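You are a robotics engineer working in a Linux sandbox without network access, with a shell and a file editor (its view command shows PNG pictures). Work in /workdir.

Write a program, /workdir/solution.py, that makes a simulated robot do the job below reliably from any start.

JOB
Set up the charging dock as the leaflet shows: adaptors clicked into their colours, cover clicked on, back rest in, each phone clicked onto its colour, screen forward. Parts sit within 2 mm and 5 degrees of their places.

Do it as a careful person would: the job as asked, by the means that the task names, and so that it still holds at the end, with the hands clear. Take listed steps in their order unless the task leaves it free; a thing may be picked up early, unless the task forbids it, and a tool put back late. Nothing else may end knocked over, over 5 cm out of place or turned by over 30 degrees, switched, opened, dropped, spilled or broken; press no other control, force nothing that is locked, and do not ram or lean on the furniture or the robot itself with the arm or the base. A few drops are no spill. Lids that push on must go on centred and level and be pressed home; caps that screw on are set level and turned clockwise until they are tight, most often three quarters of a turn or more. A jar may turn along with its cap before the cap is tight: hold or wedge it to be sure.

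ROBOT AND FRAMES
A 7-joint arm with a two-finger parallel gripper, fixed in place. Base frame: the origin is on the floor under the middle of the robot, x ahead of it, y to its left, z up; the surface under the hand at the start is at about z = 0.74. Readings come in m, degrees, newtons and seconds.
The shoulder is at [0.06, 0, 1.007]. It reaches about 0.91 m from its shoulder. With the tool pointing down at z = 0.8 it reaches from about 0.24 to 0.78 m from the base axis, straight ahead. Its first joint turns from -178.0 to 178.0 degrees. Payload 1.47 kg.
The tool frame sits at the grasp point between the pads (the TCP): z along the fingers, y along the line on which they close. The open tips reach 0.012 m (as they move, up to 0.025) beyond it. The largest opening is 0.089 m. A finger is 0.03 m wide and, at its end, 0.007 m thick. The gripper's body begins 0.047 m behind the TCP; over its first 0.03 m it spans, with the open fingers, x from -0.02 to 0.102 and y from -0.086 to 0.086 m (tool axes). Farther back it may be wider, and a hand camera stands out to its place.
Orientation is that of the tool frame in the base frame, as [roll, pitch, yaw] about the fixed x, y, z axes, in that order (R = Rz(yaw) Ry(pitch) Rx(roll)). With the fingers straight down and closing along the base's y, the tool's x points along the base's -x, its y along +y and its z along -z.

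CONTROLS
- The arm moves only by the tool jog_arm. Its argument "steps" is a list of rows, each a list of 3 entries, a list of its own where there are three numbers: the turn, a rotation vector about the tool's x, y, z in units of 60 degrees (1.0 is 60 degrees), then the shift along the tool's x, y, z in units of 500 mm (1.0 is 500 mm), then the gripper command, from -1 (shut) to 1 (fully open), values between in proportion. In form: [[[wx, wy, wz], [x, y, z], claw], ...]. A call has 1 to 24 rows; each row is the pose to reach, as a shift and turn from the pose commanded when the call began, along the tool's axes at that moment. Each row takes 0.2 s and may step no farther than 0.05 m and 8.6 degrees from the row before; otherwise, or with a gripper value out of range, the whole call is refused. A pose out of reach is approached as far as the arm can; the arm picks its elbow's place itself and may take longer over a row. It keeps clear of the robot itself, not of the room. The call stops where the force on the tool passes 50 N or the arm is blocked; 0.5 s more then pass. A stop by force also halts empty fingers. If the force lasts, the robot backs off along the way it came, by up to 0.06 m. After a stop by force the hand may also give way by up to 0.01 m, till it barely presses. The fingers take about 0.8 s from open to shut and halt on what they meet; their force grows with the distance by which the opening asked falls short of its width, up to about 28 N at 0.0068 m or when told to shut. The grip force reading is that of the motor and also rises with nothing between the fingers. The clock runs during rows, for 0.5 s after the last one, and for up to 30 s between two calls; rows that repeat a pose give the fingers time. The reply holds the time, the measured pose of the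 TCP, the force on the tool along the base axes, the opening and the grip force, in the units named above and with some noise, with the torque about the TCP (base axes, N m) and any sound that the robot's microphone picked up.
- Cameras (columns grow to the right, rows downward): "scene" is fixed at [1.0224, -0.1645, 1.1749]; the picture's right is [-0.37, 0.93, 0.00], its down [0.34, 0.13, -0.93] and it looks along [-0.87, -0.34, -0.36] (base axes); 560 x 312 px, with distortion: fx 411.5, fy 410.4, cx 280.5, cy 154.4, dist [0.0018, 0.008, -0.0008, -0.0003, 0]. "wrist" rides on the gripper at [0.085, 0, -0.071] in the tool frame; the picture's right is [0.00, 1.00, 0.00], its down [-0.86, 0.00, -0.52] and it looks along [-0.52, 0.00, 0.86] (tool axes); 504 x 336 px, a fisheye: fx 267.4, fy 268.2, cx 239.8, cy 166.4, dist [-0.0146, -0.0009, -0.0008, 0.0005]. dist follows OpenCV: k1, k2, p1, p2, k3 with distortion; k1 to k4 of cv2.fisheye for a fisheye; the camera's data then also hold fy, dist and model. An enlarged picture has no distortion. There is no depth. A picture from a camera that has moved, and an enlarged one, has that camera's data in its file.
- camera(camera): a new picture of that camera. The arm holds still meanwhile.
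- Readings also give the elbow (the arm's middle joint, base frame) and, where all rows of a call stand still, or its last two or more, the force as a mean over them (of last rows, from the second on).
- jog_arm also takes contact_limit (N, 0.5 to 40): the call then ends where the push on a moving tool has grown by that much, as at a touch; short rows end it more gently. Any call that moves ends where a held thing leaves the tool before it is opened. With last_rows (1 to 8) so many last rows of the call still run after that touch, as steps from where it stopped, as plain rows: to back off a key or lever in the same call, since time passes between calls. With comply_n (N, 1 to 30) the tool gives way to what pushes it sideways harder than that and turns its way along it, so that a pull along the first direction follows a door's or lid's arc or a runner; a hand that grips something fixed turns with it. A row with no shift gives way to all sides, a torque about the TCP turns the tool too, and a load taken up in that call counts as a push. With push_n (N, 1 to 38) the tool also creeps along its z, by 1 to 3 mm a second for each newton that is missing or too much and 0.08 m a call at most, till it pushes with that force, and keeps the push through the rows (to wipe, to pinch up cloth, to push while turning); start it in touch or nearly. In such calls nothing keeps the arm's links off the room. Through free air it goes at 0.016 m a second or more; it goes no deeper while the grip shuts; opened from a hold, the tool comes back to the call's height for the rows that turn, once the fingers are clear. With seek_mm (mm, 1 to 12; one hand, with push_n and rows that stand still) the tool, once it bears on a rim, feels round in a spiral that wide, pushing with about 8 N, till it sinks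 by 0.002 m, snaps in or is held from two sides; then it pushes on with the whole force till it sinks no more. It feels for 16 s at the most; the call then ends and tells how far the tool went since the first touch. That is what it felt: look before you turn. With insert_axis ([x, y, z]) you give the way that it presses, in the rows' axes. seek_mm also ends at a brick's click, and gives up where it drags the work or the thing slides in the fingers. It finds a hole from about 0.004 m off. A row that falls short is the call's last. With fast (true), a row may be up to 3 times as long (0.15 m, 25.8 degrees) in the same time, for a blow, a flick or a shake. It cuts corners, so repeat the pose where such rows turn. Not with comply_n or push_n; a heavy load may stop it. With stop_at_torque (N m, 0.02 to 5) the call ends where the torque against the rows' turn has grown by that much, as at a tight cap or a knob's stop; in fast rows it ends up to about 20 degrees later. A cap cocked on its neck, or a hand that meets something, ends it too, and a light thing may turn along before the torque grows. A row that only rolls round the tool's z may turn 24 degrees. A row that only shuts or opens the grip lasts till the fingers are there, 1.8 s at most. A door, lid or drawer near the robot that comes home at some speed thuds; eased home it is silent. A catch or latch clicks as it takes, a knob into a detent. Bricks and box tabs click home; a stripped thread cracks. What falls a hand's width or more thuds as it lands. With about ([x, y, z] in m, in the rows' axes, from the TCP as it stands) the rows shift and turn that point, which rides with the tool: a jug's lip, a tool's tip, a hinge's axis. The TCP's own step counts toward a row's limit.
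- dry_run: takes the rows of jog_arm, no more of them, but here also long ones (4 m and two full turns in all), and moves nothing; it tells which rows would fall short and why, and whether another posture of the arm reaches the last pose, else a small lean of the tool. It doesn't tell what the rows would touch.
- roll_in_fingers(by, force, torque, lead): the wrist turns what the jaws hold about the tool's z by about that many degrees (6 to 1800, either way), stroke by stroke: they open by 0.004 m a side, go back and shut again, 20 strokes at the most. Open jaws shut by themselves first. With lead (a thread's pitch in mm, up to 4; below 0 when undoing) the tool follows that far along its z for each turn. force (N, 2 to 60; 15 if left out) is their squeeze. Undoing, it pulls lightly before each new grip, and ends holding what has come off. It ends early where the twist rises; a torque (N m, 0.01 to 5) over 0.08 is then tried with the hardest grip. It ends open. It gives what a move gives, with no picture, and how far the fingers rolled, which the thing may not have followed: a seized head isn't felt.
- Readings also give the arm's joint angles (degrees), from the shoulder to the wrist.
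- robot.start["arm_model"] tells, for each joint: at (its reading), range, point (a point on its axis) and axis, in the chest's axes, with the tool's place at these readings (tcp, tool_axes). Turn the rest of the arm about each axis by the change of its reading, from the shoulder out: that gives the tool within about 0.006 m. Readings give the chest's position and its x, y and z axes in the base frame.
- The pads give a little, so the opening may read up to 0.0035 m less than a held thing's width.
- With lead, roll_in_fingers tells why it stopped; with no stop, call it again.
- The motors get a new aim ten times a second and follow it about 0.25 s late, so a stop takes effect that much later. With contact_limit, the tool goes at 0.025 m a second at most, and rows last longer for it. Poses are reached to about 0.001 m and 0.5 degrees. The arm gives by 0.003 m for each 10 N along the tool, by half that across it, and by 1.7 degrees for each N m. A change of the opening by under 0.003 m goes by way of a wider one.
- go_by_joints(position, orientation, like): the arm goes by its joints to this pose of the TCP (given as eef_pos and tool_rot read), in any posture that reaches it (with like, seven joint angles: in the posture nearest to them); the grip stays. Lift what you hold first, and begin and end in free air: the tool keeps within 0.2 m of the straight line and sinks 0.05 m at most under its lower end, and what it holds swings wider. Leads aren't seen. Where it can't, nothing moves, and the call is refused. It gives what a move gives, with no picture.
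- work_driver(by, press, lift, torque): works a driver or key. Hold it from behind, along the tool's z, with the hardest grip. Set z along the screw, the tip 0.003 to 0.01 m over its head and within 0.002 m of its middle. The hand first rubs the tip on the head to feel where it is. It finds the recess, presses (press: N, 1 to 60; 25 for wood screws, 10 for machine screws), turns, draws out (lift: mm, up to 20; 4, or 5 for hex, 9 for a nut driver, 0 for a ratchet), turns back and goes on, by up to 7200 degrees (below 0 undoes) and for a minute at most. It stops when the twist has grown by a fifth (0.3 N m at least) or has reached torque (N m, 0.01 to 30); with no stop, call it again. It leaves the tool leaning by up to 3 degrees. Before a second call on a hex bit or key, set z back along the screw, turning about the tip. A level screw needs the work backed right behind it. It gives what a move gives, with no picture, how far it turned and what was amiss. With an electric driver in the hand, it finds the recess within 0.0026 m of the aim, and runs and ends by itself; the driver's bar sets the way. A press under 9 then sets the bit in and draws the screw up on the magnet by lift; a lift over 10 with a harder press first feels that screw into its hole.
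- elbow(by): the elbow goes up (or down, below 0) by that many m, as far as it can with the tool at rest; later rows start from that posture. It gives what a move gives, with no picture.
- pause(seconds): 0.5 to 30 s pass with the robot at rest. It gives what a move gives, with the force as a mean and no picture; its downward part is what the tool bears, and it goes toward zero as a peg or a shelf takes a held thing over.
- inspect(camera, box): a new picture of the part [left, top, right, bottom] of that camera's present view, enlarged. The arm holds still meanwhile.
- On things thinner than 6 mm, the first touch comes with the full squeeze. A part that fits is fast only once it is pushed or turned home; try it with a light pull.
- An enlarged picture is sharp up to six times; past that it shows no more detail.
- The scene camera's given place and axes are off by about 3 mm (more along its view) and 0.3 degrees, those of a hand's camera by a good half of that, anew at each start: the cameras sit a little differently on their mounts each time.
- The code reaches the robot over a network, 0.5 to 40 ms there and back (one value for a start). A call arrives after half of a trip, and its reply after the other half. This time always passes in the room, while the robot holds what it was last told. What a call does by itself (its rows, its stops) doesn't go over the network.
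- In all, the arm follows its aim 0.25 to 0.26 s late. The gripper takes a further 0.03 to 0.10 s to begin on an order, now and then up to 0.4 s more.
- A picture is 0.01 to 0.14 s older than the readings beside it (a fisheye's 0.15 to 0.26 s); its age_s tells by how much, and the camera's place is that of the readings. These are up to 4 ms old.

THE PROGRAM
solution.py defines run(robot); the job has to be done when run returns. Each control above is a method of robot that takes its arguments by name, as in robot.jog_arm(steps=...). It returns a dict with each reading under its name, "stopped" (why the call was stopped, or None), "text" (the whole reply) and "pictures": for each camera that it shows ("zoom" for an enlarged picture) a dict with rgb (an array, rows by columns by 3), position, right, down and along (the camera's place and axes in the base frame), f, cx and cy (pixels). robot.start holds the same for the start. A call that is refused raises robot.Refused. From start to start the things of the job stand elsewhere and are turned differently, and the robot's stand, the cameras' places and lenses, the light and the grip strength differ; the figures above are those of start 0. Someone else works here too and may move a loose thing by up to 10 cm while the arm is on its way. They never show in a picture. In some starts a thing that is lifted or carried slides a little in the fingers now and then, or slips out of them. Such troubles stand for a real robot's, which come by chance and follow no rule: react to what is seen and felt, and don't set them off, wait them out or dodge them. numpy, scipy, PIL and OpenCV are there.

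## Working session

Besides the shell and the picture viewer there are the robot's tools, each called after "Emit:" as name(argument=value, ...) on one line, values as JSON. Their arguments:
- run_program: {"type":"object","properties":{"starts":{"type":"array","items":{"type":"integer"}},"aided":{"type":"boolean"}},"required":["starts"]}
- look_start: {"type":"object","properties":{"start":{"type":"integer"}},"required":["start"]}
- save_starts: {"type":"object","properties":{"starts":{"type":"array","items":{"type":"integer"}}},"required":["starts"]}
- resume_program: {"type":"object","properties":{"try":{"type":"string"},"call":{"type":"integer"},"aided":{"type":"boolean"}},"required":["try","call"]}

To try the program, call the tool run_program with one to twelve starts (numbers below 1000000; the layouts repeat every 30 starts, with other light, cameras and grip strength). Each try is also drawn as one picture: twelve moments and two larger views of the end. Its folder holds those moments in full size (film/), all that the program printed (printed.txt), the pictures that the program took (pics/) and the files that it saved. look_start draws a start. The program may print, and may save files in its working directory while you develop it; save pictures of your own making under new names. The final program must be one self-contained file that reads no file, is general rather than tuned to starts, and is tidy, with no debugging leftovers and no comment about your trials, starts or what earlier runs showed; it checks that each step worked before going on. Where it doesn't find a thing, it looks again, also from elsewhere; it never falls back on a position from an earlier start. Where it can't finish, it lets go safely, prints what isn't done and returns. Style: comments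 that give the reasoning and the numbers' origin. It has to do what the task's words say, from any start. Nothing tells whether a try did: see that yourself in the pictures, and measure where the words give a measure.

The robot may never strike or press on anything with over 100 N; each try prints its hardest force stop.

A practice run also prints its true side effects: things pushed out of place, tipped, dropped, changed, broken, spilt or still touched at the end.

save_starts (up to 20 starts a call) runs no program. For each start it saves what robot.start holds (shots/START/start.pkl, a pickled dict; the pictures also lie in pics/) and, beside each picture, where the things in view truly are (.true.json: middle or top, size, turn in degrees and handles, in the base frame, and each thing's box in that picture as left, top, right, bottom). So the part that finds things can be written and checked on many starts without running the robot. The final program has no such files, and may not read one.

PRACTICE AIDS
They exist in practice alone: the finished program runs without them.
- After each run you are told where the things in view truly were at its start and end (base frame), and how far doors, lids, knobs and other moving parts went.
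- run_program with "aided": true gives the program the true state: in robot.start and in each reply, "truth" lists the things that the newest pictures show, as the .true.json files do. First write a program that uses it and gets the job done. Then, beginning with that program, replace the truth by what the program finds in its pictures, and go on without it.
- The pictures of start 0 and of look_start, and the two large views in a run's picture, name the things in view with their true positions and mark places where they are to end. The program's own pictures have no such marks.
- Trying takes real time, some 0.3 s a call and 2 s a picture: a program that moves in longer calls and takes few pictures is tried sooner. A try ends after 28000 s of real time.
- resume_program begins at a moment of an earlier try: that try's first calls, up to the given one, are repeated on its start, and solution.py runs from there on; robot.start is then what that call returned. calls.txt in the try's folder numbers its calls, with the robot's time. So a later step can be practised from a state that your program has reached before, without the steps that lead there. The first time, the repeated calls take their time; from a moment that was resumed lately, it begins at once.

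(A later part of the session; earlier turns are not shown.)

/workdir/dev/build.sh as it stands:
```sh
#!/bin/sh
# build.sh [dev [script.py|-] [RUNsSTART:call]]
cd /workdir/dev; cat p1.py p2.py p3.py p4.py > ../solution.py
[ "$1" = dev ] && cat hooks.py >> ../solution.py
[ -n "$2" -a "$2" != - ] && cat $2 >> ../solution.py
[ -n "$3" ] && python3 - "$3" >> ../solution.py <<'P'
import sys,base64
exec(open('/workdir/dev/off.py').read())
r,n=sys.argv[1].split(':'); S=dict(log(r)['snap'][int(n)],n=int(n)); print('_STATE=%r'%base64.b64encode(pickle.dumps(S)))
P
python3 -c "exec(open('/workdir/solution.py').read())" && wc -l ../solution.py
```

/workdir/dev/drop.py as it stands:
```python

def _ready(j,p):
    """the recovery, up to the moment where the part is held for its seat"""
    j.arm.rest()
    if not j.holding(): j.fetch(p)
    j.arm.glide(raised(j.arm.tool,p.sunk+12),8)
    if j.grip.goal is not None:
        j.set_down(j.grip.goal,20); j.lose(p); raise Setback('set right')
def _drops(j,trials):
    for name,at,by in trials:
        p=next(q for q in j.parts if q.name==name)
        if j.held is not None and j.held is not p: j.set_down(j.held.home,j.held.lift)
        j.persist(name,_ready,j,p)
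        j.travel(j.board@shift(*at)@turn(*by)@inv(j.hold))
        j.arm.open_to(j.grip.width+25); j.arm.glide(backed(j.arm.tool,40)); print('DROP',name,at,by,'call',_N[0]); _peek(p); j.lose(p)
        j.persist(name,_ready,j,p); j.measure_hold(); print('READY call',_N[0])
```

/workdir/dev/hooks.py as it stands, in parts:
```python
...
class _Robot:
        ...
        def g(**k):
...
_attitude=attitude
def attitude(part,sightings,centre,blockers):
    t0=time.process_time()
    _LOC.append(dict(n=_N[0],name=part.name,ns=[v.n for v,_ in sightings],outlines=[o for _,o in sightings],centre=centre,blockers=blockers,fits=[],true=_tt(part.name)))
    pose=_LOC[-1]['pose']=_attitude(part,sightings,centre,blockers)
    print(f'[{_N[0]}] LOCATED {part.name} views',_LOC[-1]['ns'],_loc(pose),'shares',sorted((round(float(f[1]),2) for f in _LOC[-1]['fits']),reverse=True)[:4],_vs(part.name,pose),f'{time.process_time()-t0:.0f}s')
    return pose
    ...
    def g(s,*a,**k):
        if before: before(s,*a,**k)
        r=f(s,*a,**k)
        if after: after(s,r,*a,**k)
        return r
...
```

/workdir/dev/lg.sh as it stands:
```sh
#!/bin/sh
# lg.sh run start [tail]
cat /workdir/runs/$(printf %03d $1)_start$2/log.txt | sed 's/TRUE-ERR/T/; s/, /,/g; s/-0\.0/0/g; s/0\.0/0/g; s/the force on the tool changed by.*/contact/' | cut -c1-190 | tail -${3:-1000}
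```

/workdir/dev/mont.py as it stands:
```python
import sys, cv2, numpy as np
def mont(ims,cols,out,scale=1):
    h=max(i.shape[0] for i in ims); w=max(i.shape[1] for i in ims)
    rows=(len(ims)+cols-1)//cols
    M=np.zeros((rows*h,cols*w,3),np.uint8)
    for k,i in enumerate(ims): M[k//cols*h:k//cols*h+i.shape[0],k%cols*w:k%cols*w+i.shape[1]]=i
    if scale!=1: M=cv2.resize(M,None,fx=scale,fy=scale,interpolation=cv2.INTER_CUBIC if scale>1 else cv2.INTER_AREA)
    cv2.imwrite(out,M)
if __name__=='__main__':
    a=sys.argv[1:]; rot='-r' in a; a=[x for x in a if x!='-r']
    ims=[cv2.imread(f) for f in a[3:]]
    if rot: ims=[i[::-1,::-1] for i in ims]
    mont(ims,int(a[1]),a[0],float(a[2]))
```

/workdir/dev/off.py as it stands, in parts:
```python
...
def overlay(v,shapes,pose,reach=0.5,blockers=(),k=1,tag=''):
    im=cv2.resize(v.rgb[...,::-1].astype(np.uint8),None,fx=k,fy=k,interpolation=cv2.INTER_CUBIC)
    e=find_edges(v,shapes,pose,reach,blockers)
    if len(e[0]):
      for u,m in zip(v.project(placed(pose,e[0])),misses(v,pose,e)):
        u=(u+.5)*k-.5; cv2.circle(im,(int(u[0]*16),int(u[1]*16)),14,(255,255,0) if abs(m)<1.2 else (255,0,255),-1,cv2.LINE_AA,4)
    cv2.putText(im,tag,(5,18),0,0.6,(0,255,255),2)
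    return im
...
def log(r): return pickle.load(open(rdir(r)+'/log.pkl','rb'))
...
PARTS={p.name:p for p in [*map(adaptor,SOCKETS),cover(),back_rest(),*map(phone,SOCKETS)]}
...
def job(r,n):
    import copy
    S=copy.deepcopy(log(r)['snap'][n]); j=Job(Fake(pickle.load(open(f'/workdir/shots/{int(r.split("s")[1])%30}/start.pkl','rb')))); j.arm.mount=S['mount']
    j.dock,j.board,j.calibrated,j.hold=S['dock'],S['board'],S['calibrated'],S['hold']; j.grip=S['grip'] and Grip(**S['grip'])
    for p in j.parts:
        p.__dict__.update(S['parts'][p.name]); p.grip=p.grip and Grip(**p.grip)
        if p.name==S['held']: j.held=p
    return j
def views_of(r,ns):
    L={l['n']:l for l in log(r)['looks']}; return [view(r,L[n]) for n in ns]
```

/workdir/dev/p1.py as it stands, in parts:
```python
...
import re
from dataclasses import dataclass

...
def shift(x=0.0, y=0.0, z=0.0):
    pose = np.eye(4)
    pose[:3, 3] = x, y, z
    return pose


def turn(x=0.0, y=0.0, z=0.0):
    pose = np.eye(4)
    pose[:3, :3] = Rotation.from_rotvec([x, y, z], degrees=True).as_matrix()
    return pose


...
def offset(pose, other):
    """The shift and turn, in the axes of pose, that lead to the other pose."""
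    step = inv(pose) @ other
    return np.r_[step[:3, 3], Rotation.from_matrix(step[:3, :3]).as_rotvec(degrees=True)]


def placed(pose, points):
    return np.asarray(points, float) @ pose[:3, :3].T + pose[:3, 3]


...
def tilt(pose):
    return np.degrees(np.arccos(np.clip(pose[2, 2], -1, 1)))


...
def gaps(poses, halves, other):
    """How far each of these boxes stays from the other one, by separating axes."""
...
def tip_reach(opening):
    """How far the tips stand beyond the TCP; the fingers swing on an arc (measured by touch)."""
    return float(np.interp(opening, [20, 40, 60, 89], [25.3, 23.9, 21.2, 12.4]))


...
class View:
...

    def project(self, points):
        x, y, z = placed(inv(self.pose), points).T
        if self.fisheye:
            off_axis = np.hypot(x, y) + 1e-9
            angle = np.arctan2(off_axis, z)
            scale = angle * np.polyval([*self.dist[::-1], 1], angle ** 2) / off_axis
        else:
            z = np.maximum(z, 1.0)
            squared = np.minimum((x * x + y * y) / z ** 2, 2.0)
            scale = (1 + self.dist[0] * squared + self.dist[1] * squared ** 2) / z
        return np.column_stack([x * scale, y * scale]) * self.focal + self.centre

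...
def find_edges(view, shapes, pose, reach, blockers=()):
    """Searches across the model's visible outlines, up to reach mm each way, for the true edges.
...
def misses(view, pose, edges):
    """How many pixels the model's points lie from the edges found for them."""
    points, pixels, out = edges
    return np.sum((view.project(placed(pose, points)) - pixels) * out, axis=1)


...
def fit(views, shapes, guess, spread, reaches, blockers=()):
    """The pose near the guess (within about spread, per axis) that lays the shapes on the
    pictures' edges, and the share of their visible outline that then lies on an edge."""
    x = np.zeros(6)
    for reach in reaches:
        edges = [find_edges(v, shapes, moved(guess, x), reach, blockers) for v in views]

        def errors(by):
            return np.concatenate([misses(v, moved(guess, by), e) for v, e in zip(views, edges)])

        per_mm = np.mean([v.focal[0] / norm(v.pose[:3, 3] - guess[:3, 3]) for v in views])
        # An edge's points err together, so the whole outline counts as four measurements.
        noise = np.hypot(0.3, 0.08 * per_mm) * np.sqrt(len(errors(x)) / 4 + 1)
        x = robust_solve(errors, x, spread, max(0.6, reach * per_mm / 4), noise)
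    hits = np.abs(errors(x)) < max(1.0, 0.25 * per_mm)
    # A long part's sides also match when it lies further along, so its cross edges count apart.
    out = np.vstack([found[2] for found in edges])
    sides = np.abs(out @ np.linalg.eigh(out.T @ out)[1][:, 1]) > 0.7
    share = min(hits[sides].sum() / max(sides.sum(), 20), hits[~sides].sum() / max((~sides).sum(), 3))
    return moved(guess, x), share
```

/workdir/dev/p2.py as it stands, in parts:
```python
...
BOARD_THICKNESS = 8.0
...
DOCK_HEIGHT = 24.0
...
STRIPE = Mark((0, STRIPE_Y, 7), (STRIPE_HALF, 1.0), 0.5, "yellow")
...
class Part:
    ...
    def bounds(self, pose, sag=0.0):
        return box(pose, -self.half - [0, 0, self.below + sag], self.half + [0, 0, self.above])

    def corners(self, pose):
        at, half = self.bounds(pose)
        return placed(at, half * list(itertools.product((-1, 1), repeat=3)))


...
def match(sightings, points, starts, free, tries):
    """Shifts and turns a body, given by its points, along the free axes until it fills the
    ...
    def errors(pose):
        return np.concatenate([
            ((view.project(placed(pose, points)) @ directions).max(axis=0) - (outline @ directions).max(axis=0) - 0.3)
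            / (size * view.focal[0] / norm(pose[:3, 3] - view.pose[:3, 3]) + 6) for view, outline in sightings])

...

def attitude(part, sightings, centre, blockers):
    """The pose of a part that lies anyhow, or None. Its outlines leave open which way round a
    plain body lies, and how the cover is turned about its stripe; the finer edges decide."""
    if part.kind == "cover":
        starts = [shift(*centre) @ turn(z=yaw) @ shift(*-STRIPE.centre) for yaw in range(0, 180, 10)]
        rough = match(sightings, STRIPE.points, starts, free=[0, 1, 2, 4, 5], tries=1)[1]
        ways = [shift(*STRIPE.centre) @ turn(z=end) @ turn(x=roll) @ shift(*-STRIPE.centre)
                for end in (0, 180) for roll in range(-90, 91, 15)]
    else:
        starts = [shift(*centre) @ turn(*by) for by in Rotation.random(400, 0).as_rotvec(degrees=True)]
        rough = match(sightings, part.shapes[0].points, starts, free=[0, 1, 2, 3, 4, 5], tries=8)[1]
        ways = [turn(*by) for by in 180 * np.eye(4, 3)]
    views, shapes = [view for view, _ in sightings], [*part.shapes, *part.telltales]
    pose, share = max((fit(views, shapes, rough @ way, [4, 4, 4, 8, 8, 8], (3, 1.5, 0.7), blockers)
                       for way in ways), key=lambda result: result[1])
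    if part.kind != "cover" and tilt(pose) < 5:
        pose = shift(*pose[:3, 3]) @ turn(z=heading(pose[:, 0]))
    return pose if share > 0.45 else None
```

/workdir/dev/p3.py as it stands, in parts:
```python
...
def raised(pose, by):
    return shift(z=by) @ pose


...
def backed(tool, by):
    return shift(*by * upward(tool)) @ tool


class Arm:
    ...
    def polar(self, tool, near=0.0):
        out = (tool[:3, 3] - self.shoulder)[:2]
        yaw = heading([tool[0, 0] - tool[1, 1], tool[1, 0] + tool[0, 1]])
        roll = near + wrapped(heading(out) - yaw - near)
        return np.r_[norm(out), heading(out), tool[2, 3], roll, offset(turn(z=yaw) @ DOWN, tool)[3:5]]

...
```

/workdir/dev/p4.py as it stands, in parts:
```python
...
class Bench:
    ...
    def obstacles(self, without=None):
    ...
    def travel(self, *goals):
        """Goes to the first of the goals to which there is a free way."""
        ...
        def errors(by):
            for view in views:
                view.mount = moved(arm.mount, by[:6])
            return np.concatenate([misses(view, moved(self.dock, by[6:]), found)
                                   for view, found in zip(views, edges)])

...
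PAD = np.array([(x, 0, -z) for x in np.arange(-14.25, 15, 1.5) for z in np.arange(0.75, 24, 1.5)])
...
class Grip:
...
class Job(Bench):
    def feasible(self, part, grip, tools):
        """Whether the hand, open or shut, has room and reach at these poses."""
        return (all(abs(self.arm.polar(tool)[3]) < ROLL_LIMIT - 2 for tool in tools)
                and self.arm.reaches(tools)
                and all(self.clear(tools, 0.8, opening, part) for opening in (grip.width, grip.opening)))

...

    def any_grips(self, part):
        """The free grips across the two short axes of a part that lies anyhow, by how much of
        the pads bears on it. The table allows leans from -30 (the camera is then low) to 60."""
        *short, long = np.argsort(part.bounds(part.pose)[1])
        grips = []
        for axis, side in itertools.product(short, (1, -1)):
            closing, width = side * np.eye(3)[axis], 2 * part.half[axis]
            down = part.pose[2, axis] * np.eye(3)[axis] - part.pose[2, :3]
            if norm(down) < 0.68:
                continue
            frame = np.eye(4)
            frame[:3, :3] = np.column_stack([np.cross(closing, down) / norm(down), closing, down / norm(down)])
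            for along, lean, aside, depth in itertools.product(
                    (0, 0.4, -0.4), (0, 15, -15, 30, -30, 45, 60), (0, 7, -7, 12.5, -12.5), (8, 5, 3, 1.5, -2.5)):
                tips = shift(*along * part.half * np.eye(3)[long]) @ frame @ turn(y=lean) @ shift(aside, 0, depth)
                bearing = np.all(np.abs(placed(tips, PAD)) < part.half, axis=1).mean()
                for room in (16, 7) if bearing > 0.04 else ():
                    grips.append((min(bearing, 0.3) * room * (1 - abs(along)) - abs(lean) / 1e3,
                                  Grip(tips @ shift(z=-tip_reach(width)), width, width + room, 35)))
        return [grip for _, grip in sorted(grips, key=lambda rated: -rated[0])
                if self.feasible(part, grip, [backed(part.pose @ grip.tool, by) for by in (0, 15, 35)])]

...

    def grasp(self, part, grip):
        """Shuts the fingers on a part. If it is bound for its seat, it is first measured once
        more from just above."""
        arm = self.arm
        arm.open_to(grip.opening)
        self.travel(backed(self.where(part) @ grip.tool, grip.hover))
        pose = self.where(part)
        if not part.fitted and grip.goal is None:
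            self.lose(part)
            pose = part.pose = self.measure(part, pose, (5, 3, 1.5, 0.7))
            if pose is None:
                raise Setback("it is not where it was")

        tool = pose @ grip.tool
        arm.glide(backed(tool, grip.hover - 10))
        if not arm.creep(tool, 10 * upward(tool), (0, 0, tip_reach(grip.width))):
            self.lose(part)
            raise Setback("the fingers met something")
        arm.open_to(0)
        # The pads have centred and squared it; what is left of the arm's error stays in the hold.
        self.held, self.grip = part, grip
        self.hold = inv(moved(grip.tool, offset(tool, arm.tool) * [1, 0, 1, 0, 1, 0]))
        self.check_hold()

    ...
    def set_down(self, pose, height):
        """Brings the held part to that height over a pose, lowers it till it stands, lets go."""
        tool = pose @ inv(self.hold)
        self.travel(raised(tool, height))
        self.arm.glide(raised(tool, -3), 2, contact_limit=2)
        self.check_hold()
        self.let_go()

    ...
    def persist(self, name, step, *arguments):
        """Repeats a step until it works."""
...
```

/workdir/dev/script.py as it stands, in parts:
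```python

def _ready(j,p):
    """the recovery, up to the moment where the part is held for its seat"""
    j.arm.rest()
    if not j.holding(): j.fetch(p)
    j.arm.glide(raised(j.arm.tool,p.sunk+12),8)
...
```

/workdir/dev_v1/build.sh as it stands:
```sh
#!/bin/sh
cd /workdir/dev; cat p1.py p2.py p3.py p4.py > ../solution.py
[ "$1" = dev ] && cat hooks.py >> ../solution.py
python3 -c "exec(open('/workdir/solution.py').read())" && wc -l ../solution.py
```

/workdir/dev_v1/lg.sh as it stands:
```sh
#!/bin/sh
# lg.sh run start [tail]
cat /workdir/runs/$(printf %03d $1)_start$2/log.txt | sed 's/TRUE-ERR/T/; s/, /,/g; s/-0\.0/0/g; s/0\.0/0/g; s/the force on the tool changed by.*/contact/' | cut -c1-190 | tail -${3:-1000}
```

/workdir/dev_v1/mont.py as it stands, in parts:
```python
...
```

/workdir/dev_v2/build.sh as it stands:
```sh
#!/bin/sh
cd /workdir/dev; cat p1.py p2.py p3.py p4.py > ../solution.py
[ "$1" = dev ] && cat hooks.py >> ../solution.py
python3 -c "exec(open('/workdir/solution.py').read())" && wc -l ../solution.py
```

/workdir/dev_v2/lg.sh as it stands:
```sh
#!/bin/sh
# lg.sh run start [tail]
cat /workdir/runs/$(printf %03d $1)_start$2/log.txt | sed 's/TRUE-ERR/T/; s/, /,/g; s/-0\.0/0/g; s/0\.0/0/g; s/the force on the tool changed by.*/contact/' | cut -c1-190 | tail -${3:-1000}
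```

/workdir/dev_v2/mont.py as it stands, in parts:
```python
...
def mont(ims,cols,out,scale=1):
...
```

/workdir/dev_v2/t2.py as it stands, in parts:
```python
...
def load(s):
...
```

View /workdir/dev/a.png

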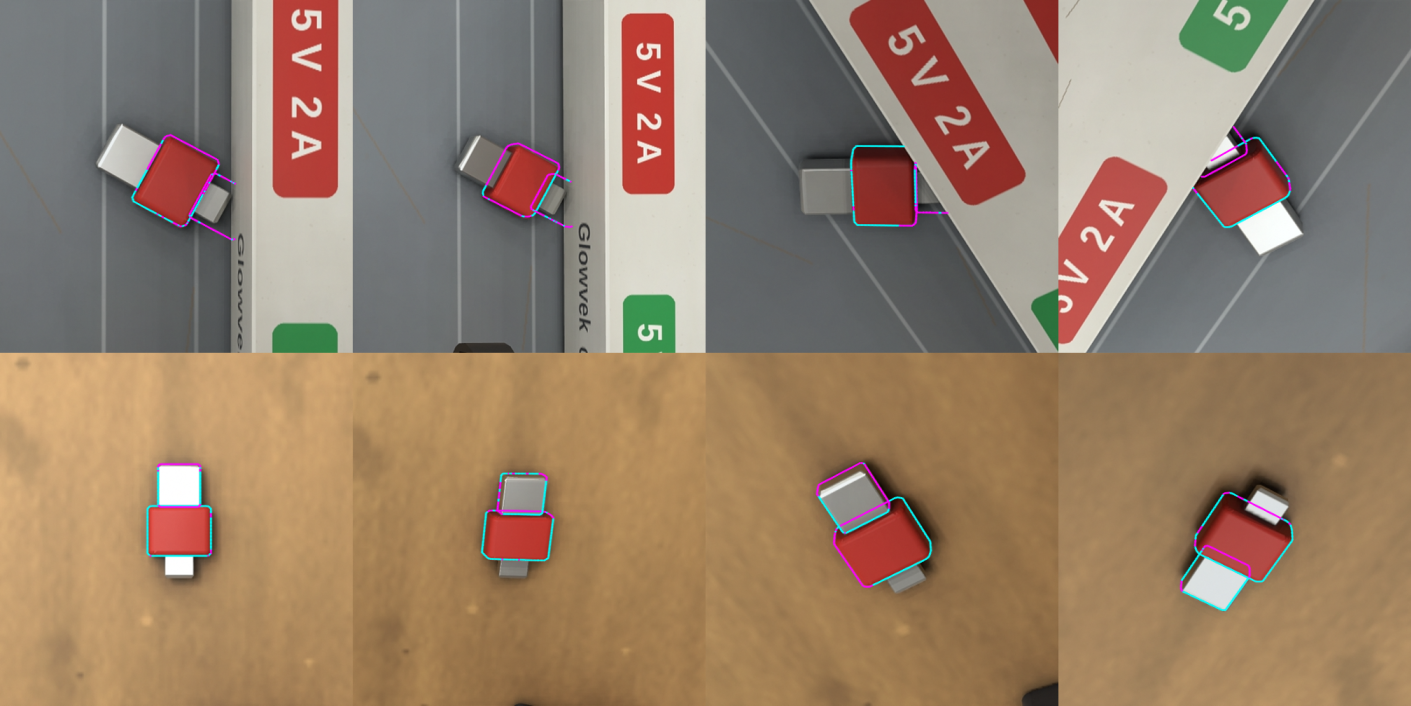

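```bash
cd /workdir; cat > dev/ed.py <<'E'
def sub(f,a,b):
    s=open(f'/workdir/dev/{f}.py').read(); assert s.count(a)==1,(f,a,s.count(a)); open(f'/workdir/dev/{f}.py','w').write(s.replace(a,b))
def cut(f,a,b,new):
    s=open(f'/workdir/dev/{f}.py').read(); i=s.index(a); k=s.index(b,i) if b else len(s); open(f'/workdir/dev/{f}.py','w').write(s[:i]+new+s[k:])
E
python3 - <<'E'
exec(open('/workdir/dev/ed.py').read())
sub('p1','''    def project(self, points):''','''    def per_mm(self, pose):
        return self.focal[0] / norm(pose[:3, 3] - self.pose[:3, 3])

    def project(self, points):''')
sub('p1','''per_mm = np.mean([v.focal[0] / norm(v.pose[:3, 3] - guess[:3, 3]) for v in views])''','''per_mm = np.mean([view.per_mm(guess) for view in views])''')
sub('p1','''    hits = np.abs(errors(x)) < max(1.0, 0.25 * per_mm)
''','''    # Several views agree with each other only as well as the camera's place is known.
    hits = np.abs(errors(x)) < max(1.0, (0.25 if len(views) == 1 else 0.6) * per_mm)
''')
sub('p2','''            / (size * view.focal[0] / norm(pose[:3, 3] - view.pose[:3, 3]) + 6) for''','''            / (size * view.per_mm(pose) + 6) for''')
cut('p2','def attitude(',None,'''def attitude(part, sightings, centre, blockers):
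    """The pose of a part that lies anyhow, or None. Its outlines leave open which way round a
    plain body lies, and how the cover is turned about its stripe; the finer edges decide."""
    views = [view for view, _ in sightings]
    if part.kind == "cover":
        starts = [shift(*centre) @ turn(z=yaw) @ shift(*-STRIPE.centre) for yaw in range(0, 180, 10)]
        rough = match(sightings, STRIPE.points, starts, free=[0, 1, 2, 4, 5], tries=1)[1]
        ways = [shift(*STRIPE.centre) @ turn(z=end) @ turn(x=roll) @ shift(*-STRIPE.centre)
                for end in (0, 180) for roll in range(-90, 91, 15)]
    else:
        starts = [shift(*centre) @ turn(*by) for by in Rotation.random(400, 0).as_rotvec(degrees=True)]
        rough = match(sightings, part.shapes[0].points, starts, free=[0, 1, 2, 3, 4, 5], tries=8)[1]
        ways = [turn(*by) for by in 180 * np.eye(4, 3)]

    def support(pose):
        found = [find_edges(view, [*part.shapes, *part.telltales], pose, 1, blockers) for view in views]
        return sum(np.sum(np.abs(misses(view, pose, edges)) < 0.6 * view.per_mm(pose))
                   for view, edges in zip(views, found))

    pose, share = max((fit(views, part.shapes, rough @ way, [4, 4, 4, 8, 8, 8], (3, 1.5, 0.7), blockers)
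                       for way in ways), key=lambda result: support(result[0]))
    # A small part that lies nearly flat does lie flat; the cover may well bridge the board's edge.
    up = pose[2, :3]
    askew = np.degrees(np.cross(np.round(up), up))
    if part.kind != "cover" and np.abs(up).max() > np.cos(np.radians(4)):
        pose = pose @ turn(*askew)
    return pose if share > 0.45 else None
''')
cut('p4','    def any_grips(','    def grasp(','''    def any_grips(self, part, pose):
        """The free grips across the two short axes of a part that lies anyhow, by how much of
        the pads bears on it. The table allows leans from -30 (the camera is then low) to 60."""
        *short, long = np.argsort(part.bounds(pose)[1])
        grips = []
        for axis, side in itertools.product(short, (1, -1)):
            closing, width = side * np.eye(3)[axis], 2 * part.half[axis]
            down = pose[2, axis] * np.eye(3)[axis] - pose[2, :3]
            if norm(down) < 0.68:
                continue
            frame = np.eye(4)
            frame[:3, :3] = np.column_stack([np.cross(closing, down) / norm(down), closing, down / norm(down)])
            for along, lean, aside, depth in itertools.product(
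                    (0, 0.4, -0.4), (0, 15, -15, 30, -30, 45, 60), (0, 7, -7, 12.5, -12.5), (8, 5, 3, 1.5, -2.5)):
                tips = shift(*along * part.half * np.eye(3)[long]) @ frame @ turn(y=lean) @ shift(aside, 0, depth)
                bearing = np.all(np.abs(placed(tips, PAD)) < part.half, axis=1).mean()
                for room in (16, 7) if bearing > 0.04 else ():
                    grips.append((min(bearing, 0.3) * room * (1 - abs(along)) - abs(lean) / 1e3,
                                  Grip(tips @ shift(z=-tip_reach(width)), width, width + room, 35)))
        return [grip for _, grip in sorted(grips, key=lambda rated: -rated[0])
                if self.feasible(part, grip, [backed(pose @ grip.tool, by) for by in (0, 15, 35)])]

    def spots(self, part, stances):
        """Poses in these stances on the free table before the board, with room for the fingers."""
        table = self.board[2, 3] - DOCK_HEIGHT - BOARD_THICKNESS
        poses = [self.board @ shift(x, y) @ stance @ yaw for y in (-190, -250) for x in (0, -110, 110)
                 for stance in stances for yaw in [np.eye(4)]]
        poses = [raised(pose, table - part.corners(pose)[:, 2].min()) for pose in poses]
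        others = self.obstacles(part)[1:]
        return [pose for pose in poses if all(
            gaps(*(np.array([side]) for side in part.bounds(pose)), other)[0] > 22 for other in others)]

    def plan_move(self, part, grips, goals):
        for grip, goal in itertools.product(grips, goals):
            tool = goal @ grip.tool
            if tilt(tool) > 115 and self.feasible(part, grip, [backed(tool, by) for by in (0, 35)]):
                return replace(grip, goal=goal)
        return None

    def plan_detour(self, part):
        """A grip that takes an awkwardly lying part to the free table: upright if the hand can
        turn it that far, else laid so that the next grip can. The cover is then let go on one
        edge, and settles by itself."""
        quarters = [turn(z=yaw) for yaw in (0, 180, 90, -90)]
        halfway = ([turn(x=45), turn(x=-45)] if part is self.cover
                   else [turn(x=-90) @ face for face in quarters])
        grips, upright = self.any_grips(part, part.pose), self.spots(part, quarters)
        grip = self.plan_move(part, grips, upright)
        if grip:
            return grip
        for goal in self.spots(part, [yaw @ stance for yaw in quarters for stance in halfway]):
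            grip = self.plan_move(part, grips, [goal])
            if grip and (part is self.cover or self.plan_move(part, self.any_grips(part, goal), upright)):
                return grip
        return None

''')
sub('p4','''        poses = [self.board @ shift(x, y) @ stance @ yaw for y in (-190, -250) for x in (0, -110, 110)
                 for stance in stances for yaw in [np.eye(4)]]''','''        poses = [self.board @ shift(x, y) @ stance
                 for y in (-190, -250) for x in (0, -110, 110) for stance in stances]''')
sub('p1','from dataclasses import dataclass','from dataclasses import dataclass, replace')
E
cat > dev/reloc.py <<'E'
exec(open('/workdir/dev/off.py').read())
# reloc.py RUN [k ...]: re-runs attitude() on logged sightings, draws overlays
r=sys.argv[1]; E=log(r)['loc']; ks=[int(k) for k in sys.argv[2:]]; ims=[]
for k,e in enumerate(E):
    if ks and k not in ks: continue
    p=PARTS[e['name']]; vs=views_of(r,e['ns']); sc=[]; f0=fit
    def spy(*a):
        x=f0(*a); sc.append((x[0],x[1],sum(np.sum(np.abs(misses(v,x[0],find_edges(v,[*p.shapes,*p.telltales],x[0],1,e['blockers'])))<.6*v.per_mm(x[0])) for v in vs))); return x
    fit=spy; t=time.time(); pose=attitude(p,list(zip(vs,e['outlines'])),e['centre'],e['blockers']); fit=f0
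    sc.sort(key=lambda s:-s[2]); B=[l['board'] for l in log(r)['looks']][-1]; T=e['true']
    c=placed(sc[0][0],(0,0,-3 if 'adaptor' in p.name else 0))
    print(k,e['name'],None if pose is None else offset(B,pose).round(1),[(int(s[2]),round(float(s[1]),2)) for s in sc[:4]],T and ((c-np.multiply(T['centre'],1000)).round(1),T['tilt'],round(tilt(sc[0][0]))),f'{time.time()-t:.0f}s')
    if ks:
        for v in vs: ims.append(overlay(v,[*p.shapes,*p.telltales],sc[0][0],.7,e['blockers']))
if ims: mont(ims,4,'/workdir/dev/a.png',0.7)
E
python3 dev/reloc.py 30s2; python3 - <<'E'
exec(open('/workdir/dev/off.py').read())
for n in (144,318):
    j=job('30s2',n); p=j.parts[0]; t=time.time(); g=j.plan_detour(p); print(time.time()-t,offset(j.board,g.goal),j.arm.polar(p.pose@g.tool),j.arm.polar(g.goal@g.tool))
    p.pose=g.goal; t=time.time(); g=j.plan_detour(p); print(time.time()-t,offset(j.board,g.goal),j.arm.polar(p.pose@g.tool),j.arm.polar(g.goal@g.tool),placed(g.tool,(0,0,tip_reach(g.width))))
E
```

```text
0 red adaptor [-56.3 -58.9 -19.2  28.5 111.2 111.2] [(1020, 0.85), (1020, 0.85), (686, 0.85), (686, 0.85)] (array([-0.2,  0.5,  0.5]), 90, 87) 1s
1 red adaptor [-56.2 -58.7 -19.3 -87.9  22.5 -22.5] [(1016, 0.85), (1016, 0.85), (713, 0.85), (713, 0.85)] (array([-0.3,  0.4,  0.4]), 90, 87) 1s
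2 red adaptor [-110.4 -249.8  -27.2  -69.4   69.1  -69.1] [(957, 0.63), (957, 0.63), (689, 0.63), (689, 0.63)] (array([-0.2, -0.3,  0.5]), 90, 88) 1s
3 red adaptor [-110.2 -249.4  -27.2  -69.6   68.7  -68.7] [(1031, 0.74), (1031, 0.74), (738, 0.74), (738, 0.74)] (array([0.6, 0.4, 0.6]), 90, 89) 1s
4 red adaptor [-111.6 -249.6  -27.2   69.2   69.4   69.4] [(949, 0.74), (948, 0.74), (720, 0.74), (720, 0.74)] (array([-0. ,  0.6,  0.7]), 90, 92) 1s
5 red adaptor [-110.8 -250.2  -27.1  -69.2   69.4  -69.4] [(1013, 0.74), (1013, 0.74), (741, 0.74), (741, 0.74)] (array([0.2, 0.2, 0.7]), 90, 89) 1s
6 red adaptor [-112.  -249.2  -27.5  -69.2   69.4  -69.4] [(883, 0.75), (883, 0.75), (714, 0.75), (714, 0.75)] (array([0.4, 0.2, 0.4]), 90, 93) 1s
7 red adaptor [-110.7 -249.3  -27.3  -69.3   69.2  -69.2] [(865, 0.72), (864, 0.72), (689, 0.72), (689, 0.72)] (array([0.1, 0.2, 0.7]), 90, 93) 1s
8 red adaptor [-110.7 -249.1  -27.2  -69.2   69.4  -69.4] [(933, 0.74), (933, 0.74), (704, 0.74), (704, 0.74)] (array([0.1, 0.1, 0.7]), 90, 92) 1s
9 red adaptor [-110.1 -250.4  -26.9  -69.7   68.7  -68.7] [(1009, 0.71), (1009, 0.71), (723, 0.71), (723, 0.71)] (array([0.5, 0.4, 0.8]), 90, 88) 1s
6.182981491088867 [-110.   -250.    -28.    -69.28  -69.28   69.28] [516.7  -66.91 776.19  52.25   2.86   0.  ] [380.18 -51.62 768.1  -51.51   0.    -2.28]
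1.6348047256469727 [   0. -250.  -13.    0.    0.  180.] [398.67 -48.39 766.54 131.72  -0.    60.  ] [349.95 -66.36 773.18  23.75   0.   -30.  ] [  0.   -10.08  -7.55]
6.107307434082031 [   0.   -250.    -28.    -69.28  -69.28   69.28] [393.38 -49.21 770.97 131.07   0.09 -15.  ] [327.07 -65.59 770.19 -65.49   0.   -16.48]
1.3905086517333984 [   0. -250.  -13.    0.    0.  180.] [335.67 -62.55 766.54 117.56  -0.    60.  ] [349.95 -66.36 773.18  23.75   0.   -30.  ] [  0.   -10.08  -7.55]
```

```bash
cd /workdir; python3 - <<'E'
exec(open('/workdir/dev/ed.py').read())
sub('p2','''    # A small part that lies nearly flat does lie flat; the cover may well bridge the board's edge.
    up = pose[2, :3]
    askew = np.degrees(np.cross(np.round(up), up))
    if part.kind != "cover" and np.abs(up).max() > np.cos(np.radians(4)):
        pose = pose @ turn(*askew)
''','''    # A part that lies flat to within the error of all this does lie flat.
    up = pose[2, :3]
    if norm(up - np.round(up)) * norm(part.half) < 1.5 and np.abs(up).max() > 0.9:
        pose = pose @ turn(*np.degrees(np.cross(np.round(up), up)))
''')
E
sh dev/build.sh dev script.py
```

```text
1551 ../solution.py
```

Emit:
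run_program(starts=[3], aided=true)

```text
start 3: the program ran to its end; ended at 64 s after 61 calls; force stops 0; side effects: none; picture: runs/031_start3/film.png
truly, at the start (base frame, m): white back rest middle [0.696, 0.15, 0.784], turned -90.0 degrees; red adaptor middle [0.648, 0.365, 0.766], turned -90.0 degrees; green adaptor middle [0.528, 0.365, 0.766], turned -90.0 degrees; blue adaptor middle [0.588, 0.365, 0.766], turned -90.0 degrees; dark dock cover middle [0.415, 0.087, 0.753], turned 149.0 degrees; red cased phone middle [0.666, -0.119, 0.812], turned -90.0 degrees; green cased phone middle [0.51, -0.045, 0.812], turned -90.0 degrees; blue cased phone middle [0.588, -0.082, 0.812], turned -90.0 degrees
truly, at the end (base frame, m): white back rest middle [0.696, 0.15, 0.784], turned -90.0 degrees; red adaptor middle [0.606, 0.324, 0.752], turned -86.0 degrees; green adaptor middle [0.528, 0.365, 0.766], turned -90.0 degrees; blue adaptor middle [0.588, 0.365, 0.766], turned -90.0 degrees; dark dock cover middle [0.415, 0.087, 0.753], turned 149.0 degrees; red cased phone middle [0.666, -0.119, 0.812], turned -90.0 degrees; green cased phone middle [0.51, -0.045, 0.812], turned -90.0 degrees; blue cased phone middle [0.588, -0.082, 0.812], turned -90.0 degrees; white charging dock middle [0.598, 0.15, 0.76], turned -90.0 degrees; grey work board middle [0.588, 0.15, 0.755], turned -90.0 degrees; dock leaflet middle [0.851, 0.085, 0.873], turned -90.0 degrees
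SLIP red adaptor from [-214.5, 49.8] hand at [-139.8, -9.4, 60.2] call 60
   now at [-173.7, 7.8, -19.8, -0.0, -0.0, 4.1] 90
Traceback (most recent call last):
<run_path>.Setback: the arm was stopped on its way
calls 61 real 76
```

```bash
cd /workdir; cat > dev/sh.sh <<'E'
#!/bin/sh
sh /workdir/dev/lg.sh $1 $2 | grep -v "nudge\|measure_dock\|creep True\|untwist\|posture\|^ *File\|~~\|\^^\|stopped in row .*: contact" | sed 's/\.0\b//g' | cut -c1-175 | tail -${3:-70}
E
sh dev/sh.sh 31 3
```

```text
[17] calibrated [-0.1,-0.42,-1.42,03,-0.21,-0.13] T [-0.3,-0.2,-0.2,0,0,-0.1] tilt 0
  [22] measure red adaptor share 0.98 d [1.2,-0.7,0,0,0,-4] T [-0.2,-0.3,-0.2,0,0,-0.4] tilt 0
  [23] measure dark cover share 0.84 d [0.8,1.2,-0.4,-2.9,1.5,1] T [1,0.2,-0.6,-2.8,1.5,-0.9] tilt 3
  [24] measure white back rest share 0.96 d [1.3,0,0,0.1,-0.1,-0.1] T [0,-0.5,-0.2,0.1,-0.1,-0.2] tilt 0
  [25] measure green phone share 1.00 d [-2.4,0.3,0,-0.1,0,1.4] T [-0.6,-1.1,-0.2,-0.1,0,-0.5] tilt 0
  [30] measure blue phone share 0.79 d [0.5,-0.3,0,0.5,0,1] T [0.1,0.2,-0.2,0.5,0,0.3] tilt 0
  [31] measure red phone share 0.98 d [0.4,-1.3,0.1,0.1,0,-0.6] T [0.3,-0.2,-0.1,0.1,0,-0.1] tilt 0
  [37] measure green adaptor share 0.75 d [2.1,0.3,0,0,0,5.6] T [0.4,0.8,-0.2,0,0,-1.2] tilt 0
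  [38] measure blue adaptor share 0.95 d [2.1,0.8,0,0,0,15] T [0.6,0.9,-0.2,0,0,-2.1] tilt 0
[43] screens [(-0.3,0),(-0.34,0),(0,0)]
[43] PICK red adaptor [-215,49.4,-3,0,0,-0.2] tips [0,0,-5] w 8 24 polar [692,32,789,-58,0,0]
  [47] measure red adaptor share 0.79 d [0.5,0.4,-0.1,0,0,0.2] T [0.3,0,-0.3,0,0,-0.1] tilt 0
    [60] stopped in row 10: the held thing left the tool; the commanded pose is now the measured one
SLIP red adaptor from [-214.5,49.8] hand at [-139.8,-9.4,60.2] call 60
   now at [-173.7,7.8,-19.8,0,0,4.1] 90
Traceback (most recent call last):
<run_path>.Setback: the arm was stopped on its way
calls 61 real 76
```

```bash
cd /workdir; python3 - <<'E'
s=open('/workdir/dev/drop.py').read()
s=s.replace('''        j.persist(name,_ready,j,p)
        j.travel(j.board@shift(*at)@turn(*by)@inv(j.hold))
''','''        j.persist(name,lambda:_ready(j,p) or j.travel(j.board@shift(*at)@turn(*by)@inv(j.hold)))
''').replace("j.set_down(j.held.home,j.held.lift)","j.persist('insert',j.install,j.held)")
open('/workdir/dev/drop.py','w').write(s)
E
cat dev/drop.py > dev/script.py; cat >> dev/script.py <<'E'
def _SCRIPT(j):
    _drops(j,[('red adaptor',(-20,-100,22),(0,30,-30)),('red adaptor',(-70,-25,36),(25,0,0)),
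              ('red phone',(0,-260,60),(15,0,10)),('red phone',(0,-260,60),(-15,0,-20))])
E
sh dev/build.sh dev script.py 31s3:61; tail -3 runs/031_start3/calls.txt
```

```text
1551 ../solution.py
59 61.2 s jog_arm
60 63.7 s jog_arm
61 63.7 s camera
```

Emit:
resume_program(try="031_start3", call=61, aided=true)

```text
start 3: the program ran to its end; ended at 586 s after 470 calls; force stops 0; side effects: none; picture: runs/032_start3/film.png
truly, at the start (base frame, m): white back rest middle [0.696, 0.15, 0.784], turned -90.0 degrees; red adaptor middle [0.648, 0.365, 0.766], turned -90.0 degrees; green adaptor middle [0.528, 0.365, 0.766], turned -90.0 degrees; blue adaptor middle [0.588, 0.365, 0.766], turned -90.0 degrees; dark dock cover middle [0.415, 0.087, 0.753], turned 149.0 degrees; red cased phone middle [0.666, -0.119, 0.812], turned -90.0 degrees; green cased phone middle [0.51, -0.045, 0.812], turned -90.0 degrees; blue cased phone middle [0.588, -0.082, 0.812], turned -90.0 degrees
truly, at the end (base frame, m): white back rest middle [0.696, 0.15, 0.784], turned -90.0 degrees; red adaptor middle [0.408, 0.261, 0.756], turned 90.0 degrees; green adaptor middle [0.528, 0.365, 0.766], turned -90.0 degrees; blue adaptor middle [0.588, 0.365, 0.766], turned -90.0 degrees; dark dock cover middle [0.415, 0.087, 0.753], turned 149.0 degrees; red cased phone middle [0.666, -0.119, 0.812], turned -90.0 degrees; green cased phone middle [0.51, -0.045, 0.812], turned -90.0 degrees; white charging dock middle [0.598, 0.15, 0.76], turned -90.0 degrees; grey work board middle [0.588, 0.15, 0.755], turned -90.0 degrees
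red adaptor, attempt 2: the arm was stopped on its way
red adaptor, attempt 3: the arm was stopped on its way
red adaptor, attempt 4: the arm was stopped on its way
red adaptor, attempt 5: the arm was stopped on its way
red adaptor, attempt 6: the arm was stopped on its way
red adaptor, attempt 7: the arm was stopped on its way
red adaptor, attempt 8: the arm was stopped on its way
red adaptor, attempt 9: the arm was stopped on its way
red adaptor, attempt 10: the arm was stopped on its way
Traceback (most recent call last):
<run_path>.Setback: red adaptor: no success in 10 attempts
calls 531 real 617
```

```bash
cd /workdir; sh dev/sh.sh 32 3
```

```text
[86] LOCATED red adaptor views [70,75,80,86] [-173.2,5.7,-19.5,-4.1,125.3,-125.4] shares [0.76,0.76,0.76,0.76] T [0.3,0.9,0.4] tilt 90 vs 90 1s
[86] PICK red adaptor [-173.2,5.7,-19.5,-4.1,125.3,-125.4] tips [0,3,0] w 18 25 polar [633,31,775,27,0,0] goal [-110,-190,-28,-90,0,0] [435,37,766,-143,0,0]
    [93] creep False [-0.8,-0.4,4.7] [0.1,-0.2,-0.1]
red adaptor,attempt 1: the fingers met something
[118] LOCATED red adaptor views [102,107,112,118] [-173.3,5.7,-19.7,-4.4,125.2,-125.2] shares [0.75,0.75,0.75,0.75] T [0.2,0.8,0.1] tilt 90 vs 90 1s
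[118] PICK red adaptor [-173.3,5.7,-19.7,-4.4,125.2,-125.2] tips [0,3,7] w 18 25 polar [627,31,774,27,0,0] goal [-110,-190,-28,-90,0,0] [440,36,766,-144,0,0]
    [126] creep False [-0.4,0.4,4.9] [0.1,0,-0.2]
red adaptor,attempt 2: the fingers met something
[151] LOCATED red adaptor views [135,140,145,151] [-152.2,51,-19.6,90,-0.7,-0.7] shares [0.75,0.75,0.75,0.75] T [-0.4,0.2,0.2] tilt 90 vs 90 1s
[151] PICK red adaptor [-152.2,51,-19.6,90,-0.7,-0.7] tips [0,-3,-12] w 18 34 polar [673,27,775,28,0,0] goal [-110,-190,-28,0,127.3,127.3] [425,38,766,-142,0,0]
[164] SETDOWN w 18
    [174] stopped in row 5: the held thing left the tool; the commanded pose is now the measured one
SLIP red adaptor from [-152.2,51] hand at [-109.7,-189.2,-8.5] call 174
   now at [-89.3,-216,-27.8,0,0,179.1] 90
red adaptor,attempt 3: the arm was stopped on its way
[205] LOCATED red adaptor views [184,189,199,205] [-89.3,-213.6,-27.9,-90,0.6,-0.6] shares [0.79,0.79,0.79,0.79] T [-0.1,-0.6,-0.1] tilt 90 vs 90 1s
[205] PICK red adaptor [-89.3,-213.6,-27.9,-90,0.6,-0.6] tips [0,-10,-8] w 18 34 polar [415,35,767,-144,0,60] goal [0,-190,-13,0,0,-90] [389,26,773,-63,0,-30]
[226] SETDOWN w 18.1
red adaptor,attempt 4: set right
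[274] LOCATED red adaptor views [259,264,269,274] [-0.7,-189.1,-12.4,0,0,-90.3] shares [0.87,0.87,0.87,0.87] T [-0.3,-0.7,0.4,0,0,179.6] tilt 0 1s
[274] PICK red adaptor [-0.7,-189.1,-12.4,0,0,-90.3] tips [0,0,-5] w 8 24 polar [380,23,780,24,0,0]
  [278] measure red adaptor share 0.78 d [0.1,0.2,-0.1,0,0,-0.2] T [-0.4,-0.9,0.3,0,0,179.4] tilt 0
DROP red adaptor (-20,-100,22) (0,30,-30) call 292
   now at [-10.5,-107.9,-14.8,0,0,156.1] 90
[315] LOCATED red adaptor views [299,304,310,315] [-8.1,-109.6,-14.4,114.3,-23.9,114.3] shares [0.85,0.85,0.85,0.85] T [-0.4,-0.5,0.4] tilt 90 vs 90 1s
[315] PICK red adaptor [-8.1,-109.6,-14.4,114.3,-23.9,114.3] tips [8,0,-11] w 8 24 polar [449,19,778,-47,0,60] goal [-110,-190,-13,0,0,180] [448,39,770,-51,0,-30]
[333] SETDOWN w 8.1
red adaptor,attempt 1: set right
    [371] out of reach,approached as far as the arm can: row 11 (row 11: joint 6,7 at its end (1 is at the shoulder); 
red adaptor,attempt 2: the arm was stopped on its way
    [391] out of reach,approached as far as the arm can: row 11 (row 11: joint 6,7 at its end (1 is at the shoulder); 
red adaptor,attempt 3: the arm was stopped on its way
    [411] out of reach,approached as far as the arm can: row 12 (row 12: joint 6,7 at its end (1 is at the shoulder); 
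red adaptor,attempt 4: the arm was stopped on its way
    [431] out of reach,approached as far as the arm can: row 12 (row 12: joint 6,7 at its end (1 is at the shoulder); 
red adaptor,attempt 5: the arm was stopped on its way
    [451] out of reach,approached as far as the arm can: row 11 (row 11: joint 6,7 at its end (1 is at the shoulder); 
red adaptor,attempt 6: the arm was stopped on its way
    [471] out of reach,approached as far as the arm can: row 12 (row 12: joint 6,7 at its end (1 is at the shoulder); 
red adaptor,attempt 7: the arm was stopped on its way
    [491] out of reach,approached as far as the arm can: row 11 (row 11: joint 6,7 at its end (1 is at the shoulder); 
red adaptor,attempt 8: the arm was stopped on its way
    [511] out of reach,approached as far as the arm can: row 11 (row 11: joint 6,7 at its end (1 is at the shoulder); 
red adaptor,attempt 9: the arm was stopped on its way
    [531] out of reach,approached as far as the arm can: row 11 (row 11: joint 6,7 at its end (1 is at the shoulder); 
red adaptor,attempt 10: the arm was stopped on its way
Traceback (most recent call last):
<run_path>.Setback: red adaptor: no success in 10 attempts
calls 531 real 617
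```

```bash
cd /workdir; sh dev/lg.sh 32 3 | grep "posture\|untwist\|PICK\|SETD\|out of" | sed 's/\.0\b//g' | cut -c1-150 | sed -n 1,48p; python3 - <<'E'
exec(open('/workdir/dev/off.py').read())
print([(l['n'],round(l['view']['opening'],1)) for l in log('31s3')['looks'] if 'opening' in l['view']][-4:],[(l['n'],round(l['view']['opening'],1)) for l in log('32s3')['looks'] if 'opening' in l['view'] and 270<l['n']<290])
st=pickle.load(open('/workdir/shots/3/start.pkl','rb')); print(json.dumps(st['arm_model'])[:1500])
E
```

```text
    [66] untwist [-7.2,22.8,27.2,106.5,27.1,46.7,-90] -> [10.3,20.9,7.2,105.7,36.4,50.1,-95.7]
    [71] posture [14.2,4.1,12.2,128.8,43.2,41,-95.1] [0.1256,0293,1.2952] [504,35,904,-55,0,31]
    [82] untwist [43.3,38,-23.5,78.7,15.6,66.6,78.3] -> [34.3,36.2,-10.5,79,6.8,65.6,83]
[86] PICK red adaptor [-173.2,5.7,-19.5,-4.1,125.3,-125.4] tips [0,3,0] w 18 25 polar [633,31,775,27,0,0] goal [-110,-190,-28,-90,0,0] [435,37,766,-14
    [97] untwist [-12.8,30.2,38.3,101,15.7,44.3,-80.7] -> [1.6,26.6,21,100.1,27.8,47.4,-88.2]
    [98] untwist [1.6,26.6,21,100.1,27.8,47.4,-88.2] -> [13.2,25.4,7.2,99.5,35.3,50,-92.6]
    [103] posture [14.9,4.5,11.7,128.4,43.5,40.9,-95.7] [0.1249,0303,1.2941] [506,35,904,-55,0,31]
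    [114] untwist [43.7,37.9,-23.8,78.6,15.4,66.8,78.3] -> [33.7,36,-9.4,78.8,5.7,65.7,83.5]
[118] PICK red adaptor [-173.3,5.7,-19.7,-4.4,125.2,-125.2] tips [0,3,7] w 18 25 polar [627,31,774,27,0,0] goal [-110,-190,-28,-90,0,0] [440,36,766,-1
    [130] untwist [-13.6,30.5,39.4,101.3,14.8,43.7,-79.7] -> [1.6,26.4,21.2,100.5,27.5,46.6,-87.6]
    [131] untwist [1.6,26.4,21.2,100.5,27.5,46.6,-87.6] -> [13.8,25.3,6.9,99.9,35.4,49.2,-92.2]
    [147] untwist [39.3,45.7,-26.3,66.7,19.6,71.5,73.9] -> [30,43.5,-10.7,66.8,7.7,70.1,79.7]
[151] PICK red adaptor [-152.2,51,-19.6,90,-0.7,-0.7] tips [0,-3,-12] w 18 34 polar [673,27,775,28,0,0] goal [-110,-190,-28,0,127.3,127.3] [425,38,766
[164] SETDOWN w 18
    [169] untwist [2.4,-0.5,35.5,148.1,0.2,32.2,-142.2] -> [2.4,-0.5,35.5,148,0.2,32.2,-142.1]
    [170] untwist [2.4,-0.5,35.5,148,0.2,32.2,-142.1] -> [2.4,-0.5,35.4,148,0.2,32.2,-142.1]
    [171] untwist [2.4,-0.5,35.4,148,0.2,32.2,-142.1] -> [2.4,-0.5,35.4,148,0.2,32.2,-142.1]
    [172] untwist [2.4,-0.5,35.4,148,0.2,32.2,-142.1] -> [2.4,-0.5,35.5,148,0.3,32.2,-142.1]
    [173] untwist [2.4,-0.5,35.5,148,0.3,32.2,-142.1] -> [2.4,-0.5,35.4,148,0.2,32.2,-142.1]
    [179] untwist [2.7,6.8,35,137.3,-6.7,37.1,-136.9] -> [30,5.6,7.9,137.5,-1.4,36.9,-140.9]
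    [180] posture [20.9,-10.9,0.7,144.7,44.9,43,-100.9] [0555,0016,1.3033] [417,33,905,-57,0,31]
    [191] untwist [11.2,1.3,27.3,129.3,-0.5,49.8,-21] -> [11.2,1.2,27.3,129.5,-0.5,49.7,-21.1]
    [192] untwist [11.2,1.2,27.3,129.5,-0.5,49.7,-21.1] -> [11.2,1.2,27.3,129.5,-0.5,49.7,-21.1]
    [193] untwist [11.2,1.2,27.3,129.5,-0.5,49.7,-21.1] -> [11.2,1.2,27.3,129.5,-0.5,49.7,-21.1]
    [194] untwist [11.2,1.2,27.3,129.5,-0.5,49.7,-21.1] -> [11.2,1.2,27.3,129.5,-0.5,49.7,-21.1]
    [195] untwist [11.2,1.2,27.3,129.5,-0.5,49.7,-21.1] -> [11.2,1.2,27.3,129.5,-0.5,49.7,-21.1]
    [201] untwist [4.5,-7.7,25.5,138.8,4.4,48.2,87.2] -> [27.2,-7,3.1,138.7,0.3,48.2,90.1]
[205] PICK red adaptor [-89.3,-213.6,-27.9,-90,0.6,-0.6] tips [0,-10,-8] w 18 34 polar [415,35,767,-144,0,60] goal [0,-190,-13,0,0,-90] [389,26,773,-6
    [209] untwist [160.3,-72.8,-116.2,84,-20.2,104.4,-127.3] -> [157,-81.1,-107.2,83.3,-28.2,107.9,-120.7]
    [210] untwist [157,-81.1,-107.2,83.3,-28.2,107.9,-120.7] -> [155.6,-87.3,-100.8,82.6,-33.8,111.1,-116.2]
    [211] untwist [155.6,-87.3,-100.8,82.6,-33.8,111.1,-116.2] -> [154.9,-92.3,-95.9,82.1,-38.1,113.9,-112.8]
    [212] untwist [154.9,-92.3,-95.9,82.1,-38.1,113.9,-112.8] -> [155,-92.2,-96,82,-38.1,113.9,-112.8]
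    [213] untwist [155,-92.2,-96,82,-38.1,113.9,-112.8] -> [155,-92.2,-96,82,-38.1,113.9,-112.9]
    [213] posture [155,-92.2,-96,82,-38.1,113.9,-112.9] [0.3476,0771,0.988] [415,35,802,-144,0,60]
[226] SETDOWN w 18.1
    [228] untwist [154.4,-90.9,-94.4,82.7,-36.3,114.6,-111.4] -> [154.5,-90.9,-94.4,82.6,-36.3,114.6,-111.5]
    [229] untwist [154.5,-90.9,-94.4,82.6,-36.3,114.6,-111.5] -> [154.5,-90.9,-94.4,82.6,-36.3,114.6,-111.5]
    [230] untwist [154.5,-90.9,-94.4,82.6,-36.3,114.6,-111.5] -> [154.5,-90.9,-94.4,82.6,-36.3,114.6,-111.5]
    [231] untwist [154.5,-90.9,-94.4,82.6,-36.3,114.6,-111.5] -> [154.5,-90.9,-94.4,82.6,-36.3,114.6,-111.5]
    [232] untwist [154.5,-90.9,-94.4,82.6,-36.3,114.6,-111.5] -> [154.5,-90.9,-94.4,82.6,-36.3,114.6,-111.5]
    [234] untwist [148.3,-47.4,-99.2,123.8,-60.8,91.5,-9] -> [148.2,-47.5,-99.1,123.9,-60.8,91.4,-9]
    [235] untwist [148.2,-47.5,-99.1,123.9,-60.8,91.4,-9] -> [148.3,-46.4,-99.7,124,-60.2,90.5,-9.5]
    [236] untwist [148.3,-46.4,-99.7,124,-60.2,90.5,-9.5] -> [148.6,-45.4,-100.3,124.1,-59.5,89.6,-9.9]
    [237] untwist [148.6,-45.4,-100.3,124.1,-59.5,89.6,-9.9] -> [148.8,-44.5,-100.8,124.2,-58.9,89,-10.2]
    [238] untwist [148.8,-44.5,-100.8,124.2,-58.9,89,-10.2] -> [148.8,-44.5,-100.8,124.2,-59,88.9,-10.2]
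    [239] posture [151.5,-46.9,-105.2,124.8,-62.1,86.6,-8.1] [0.2805,0607,1.1941] [388,27,794,-63,0,-30]
    [245] untwist [148.3,-44.3,-100.6,124.5,-59,88.4,-10.3] -> [148.3,-44.3,-100.7,124.4,-59,88.5,-10.5]
    [246] untwist [148.3,-44.3,-100.7,124.4,-59,88.5,-10.5] -> [148.5,-43.3,-101.2,124.5,-58.4,87.7,-10.8]
[(37, 88.8), (38, 88.8), (43, 88.8), (47, 24.1)] [(273, 88.7), (274, 88.7), (278, 24.2)]
{"at": [64.07, -3.27, 1.22, 102.85, 0.07, 80.42, -114.74], "range": [[-175.0, 175.0], [-116.0, 118.0], [-175.0, 175.0], [-3.0, 181.0], [-175.0, 175.0], [-95.0, 178.0], [-175.0, 175.0]], "point": [[0.06, 0.0, 0.0], [0.06, 0.0, 0.0], [0.0527, -0.0151, 0.2925], [0.0746, 0.0326, 0.2955], [0.2211, 0.3511, 0.315], [0.2211, 0.3511, 0.315], [0.2529, 0.4201, 0.218]], "axis": [[0.0, 0.0, 1.0], [-0.8993, 0.4373, 0.0], [-0.025, -0.0514, 0.9984], [-0.9084, 0.418, -0.0012], [0.4124, 0.8957, -0.1663], [-0.9083, 0.4182, 0.0], [0.0, 0.0001, -1.0]], "slides": [false, false, false, false, false, false, false], "tcp": [0.2529, 0.4201, 0.0682], "tool_axes": [[-1.0, -0.0004, 0.0], [-0.0004, 1.0, 0.0001], [0.0, 0.0001, -1.0]]}
```

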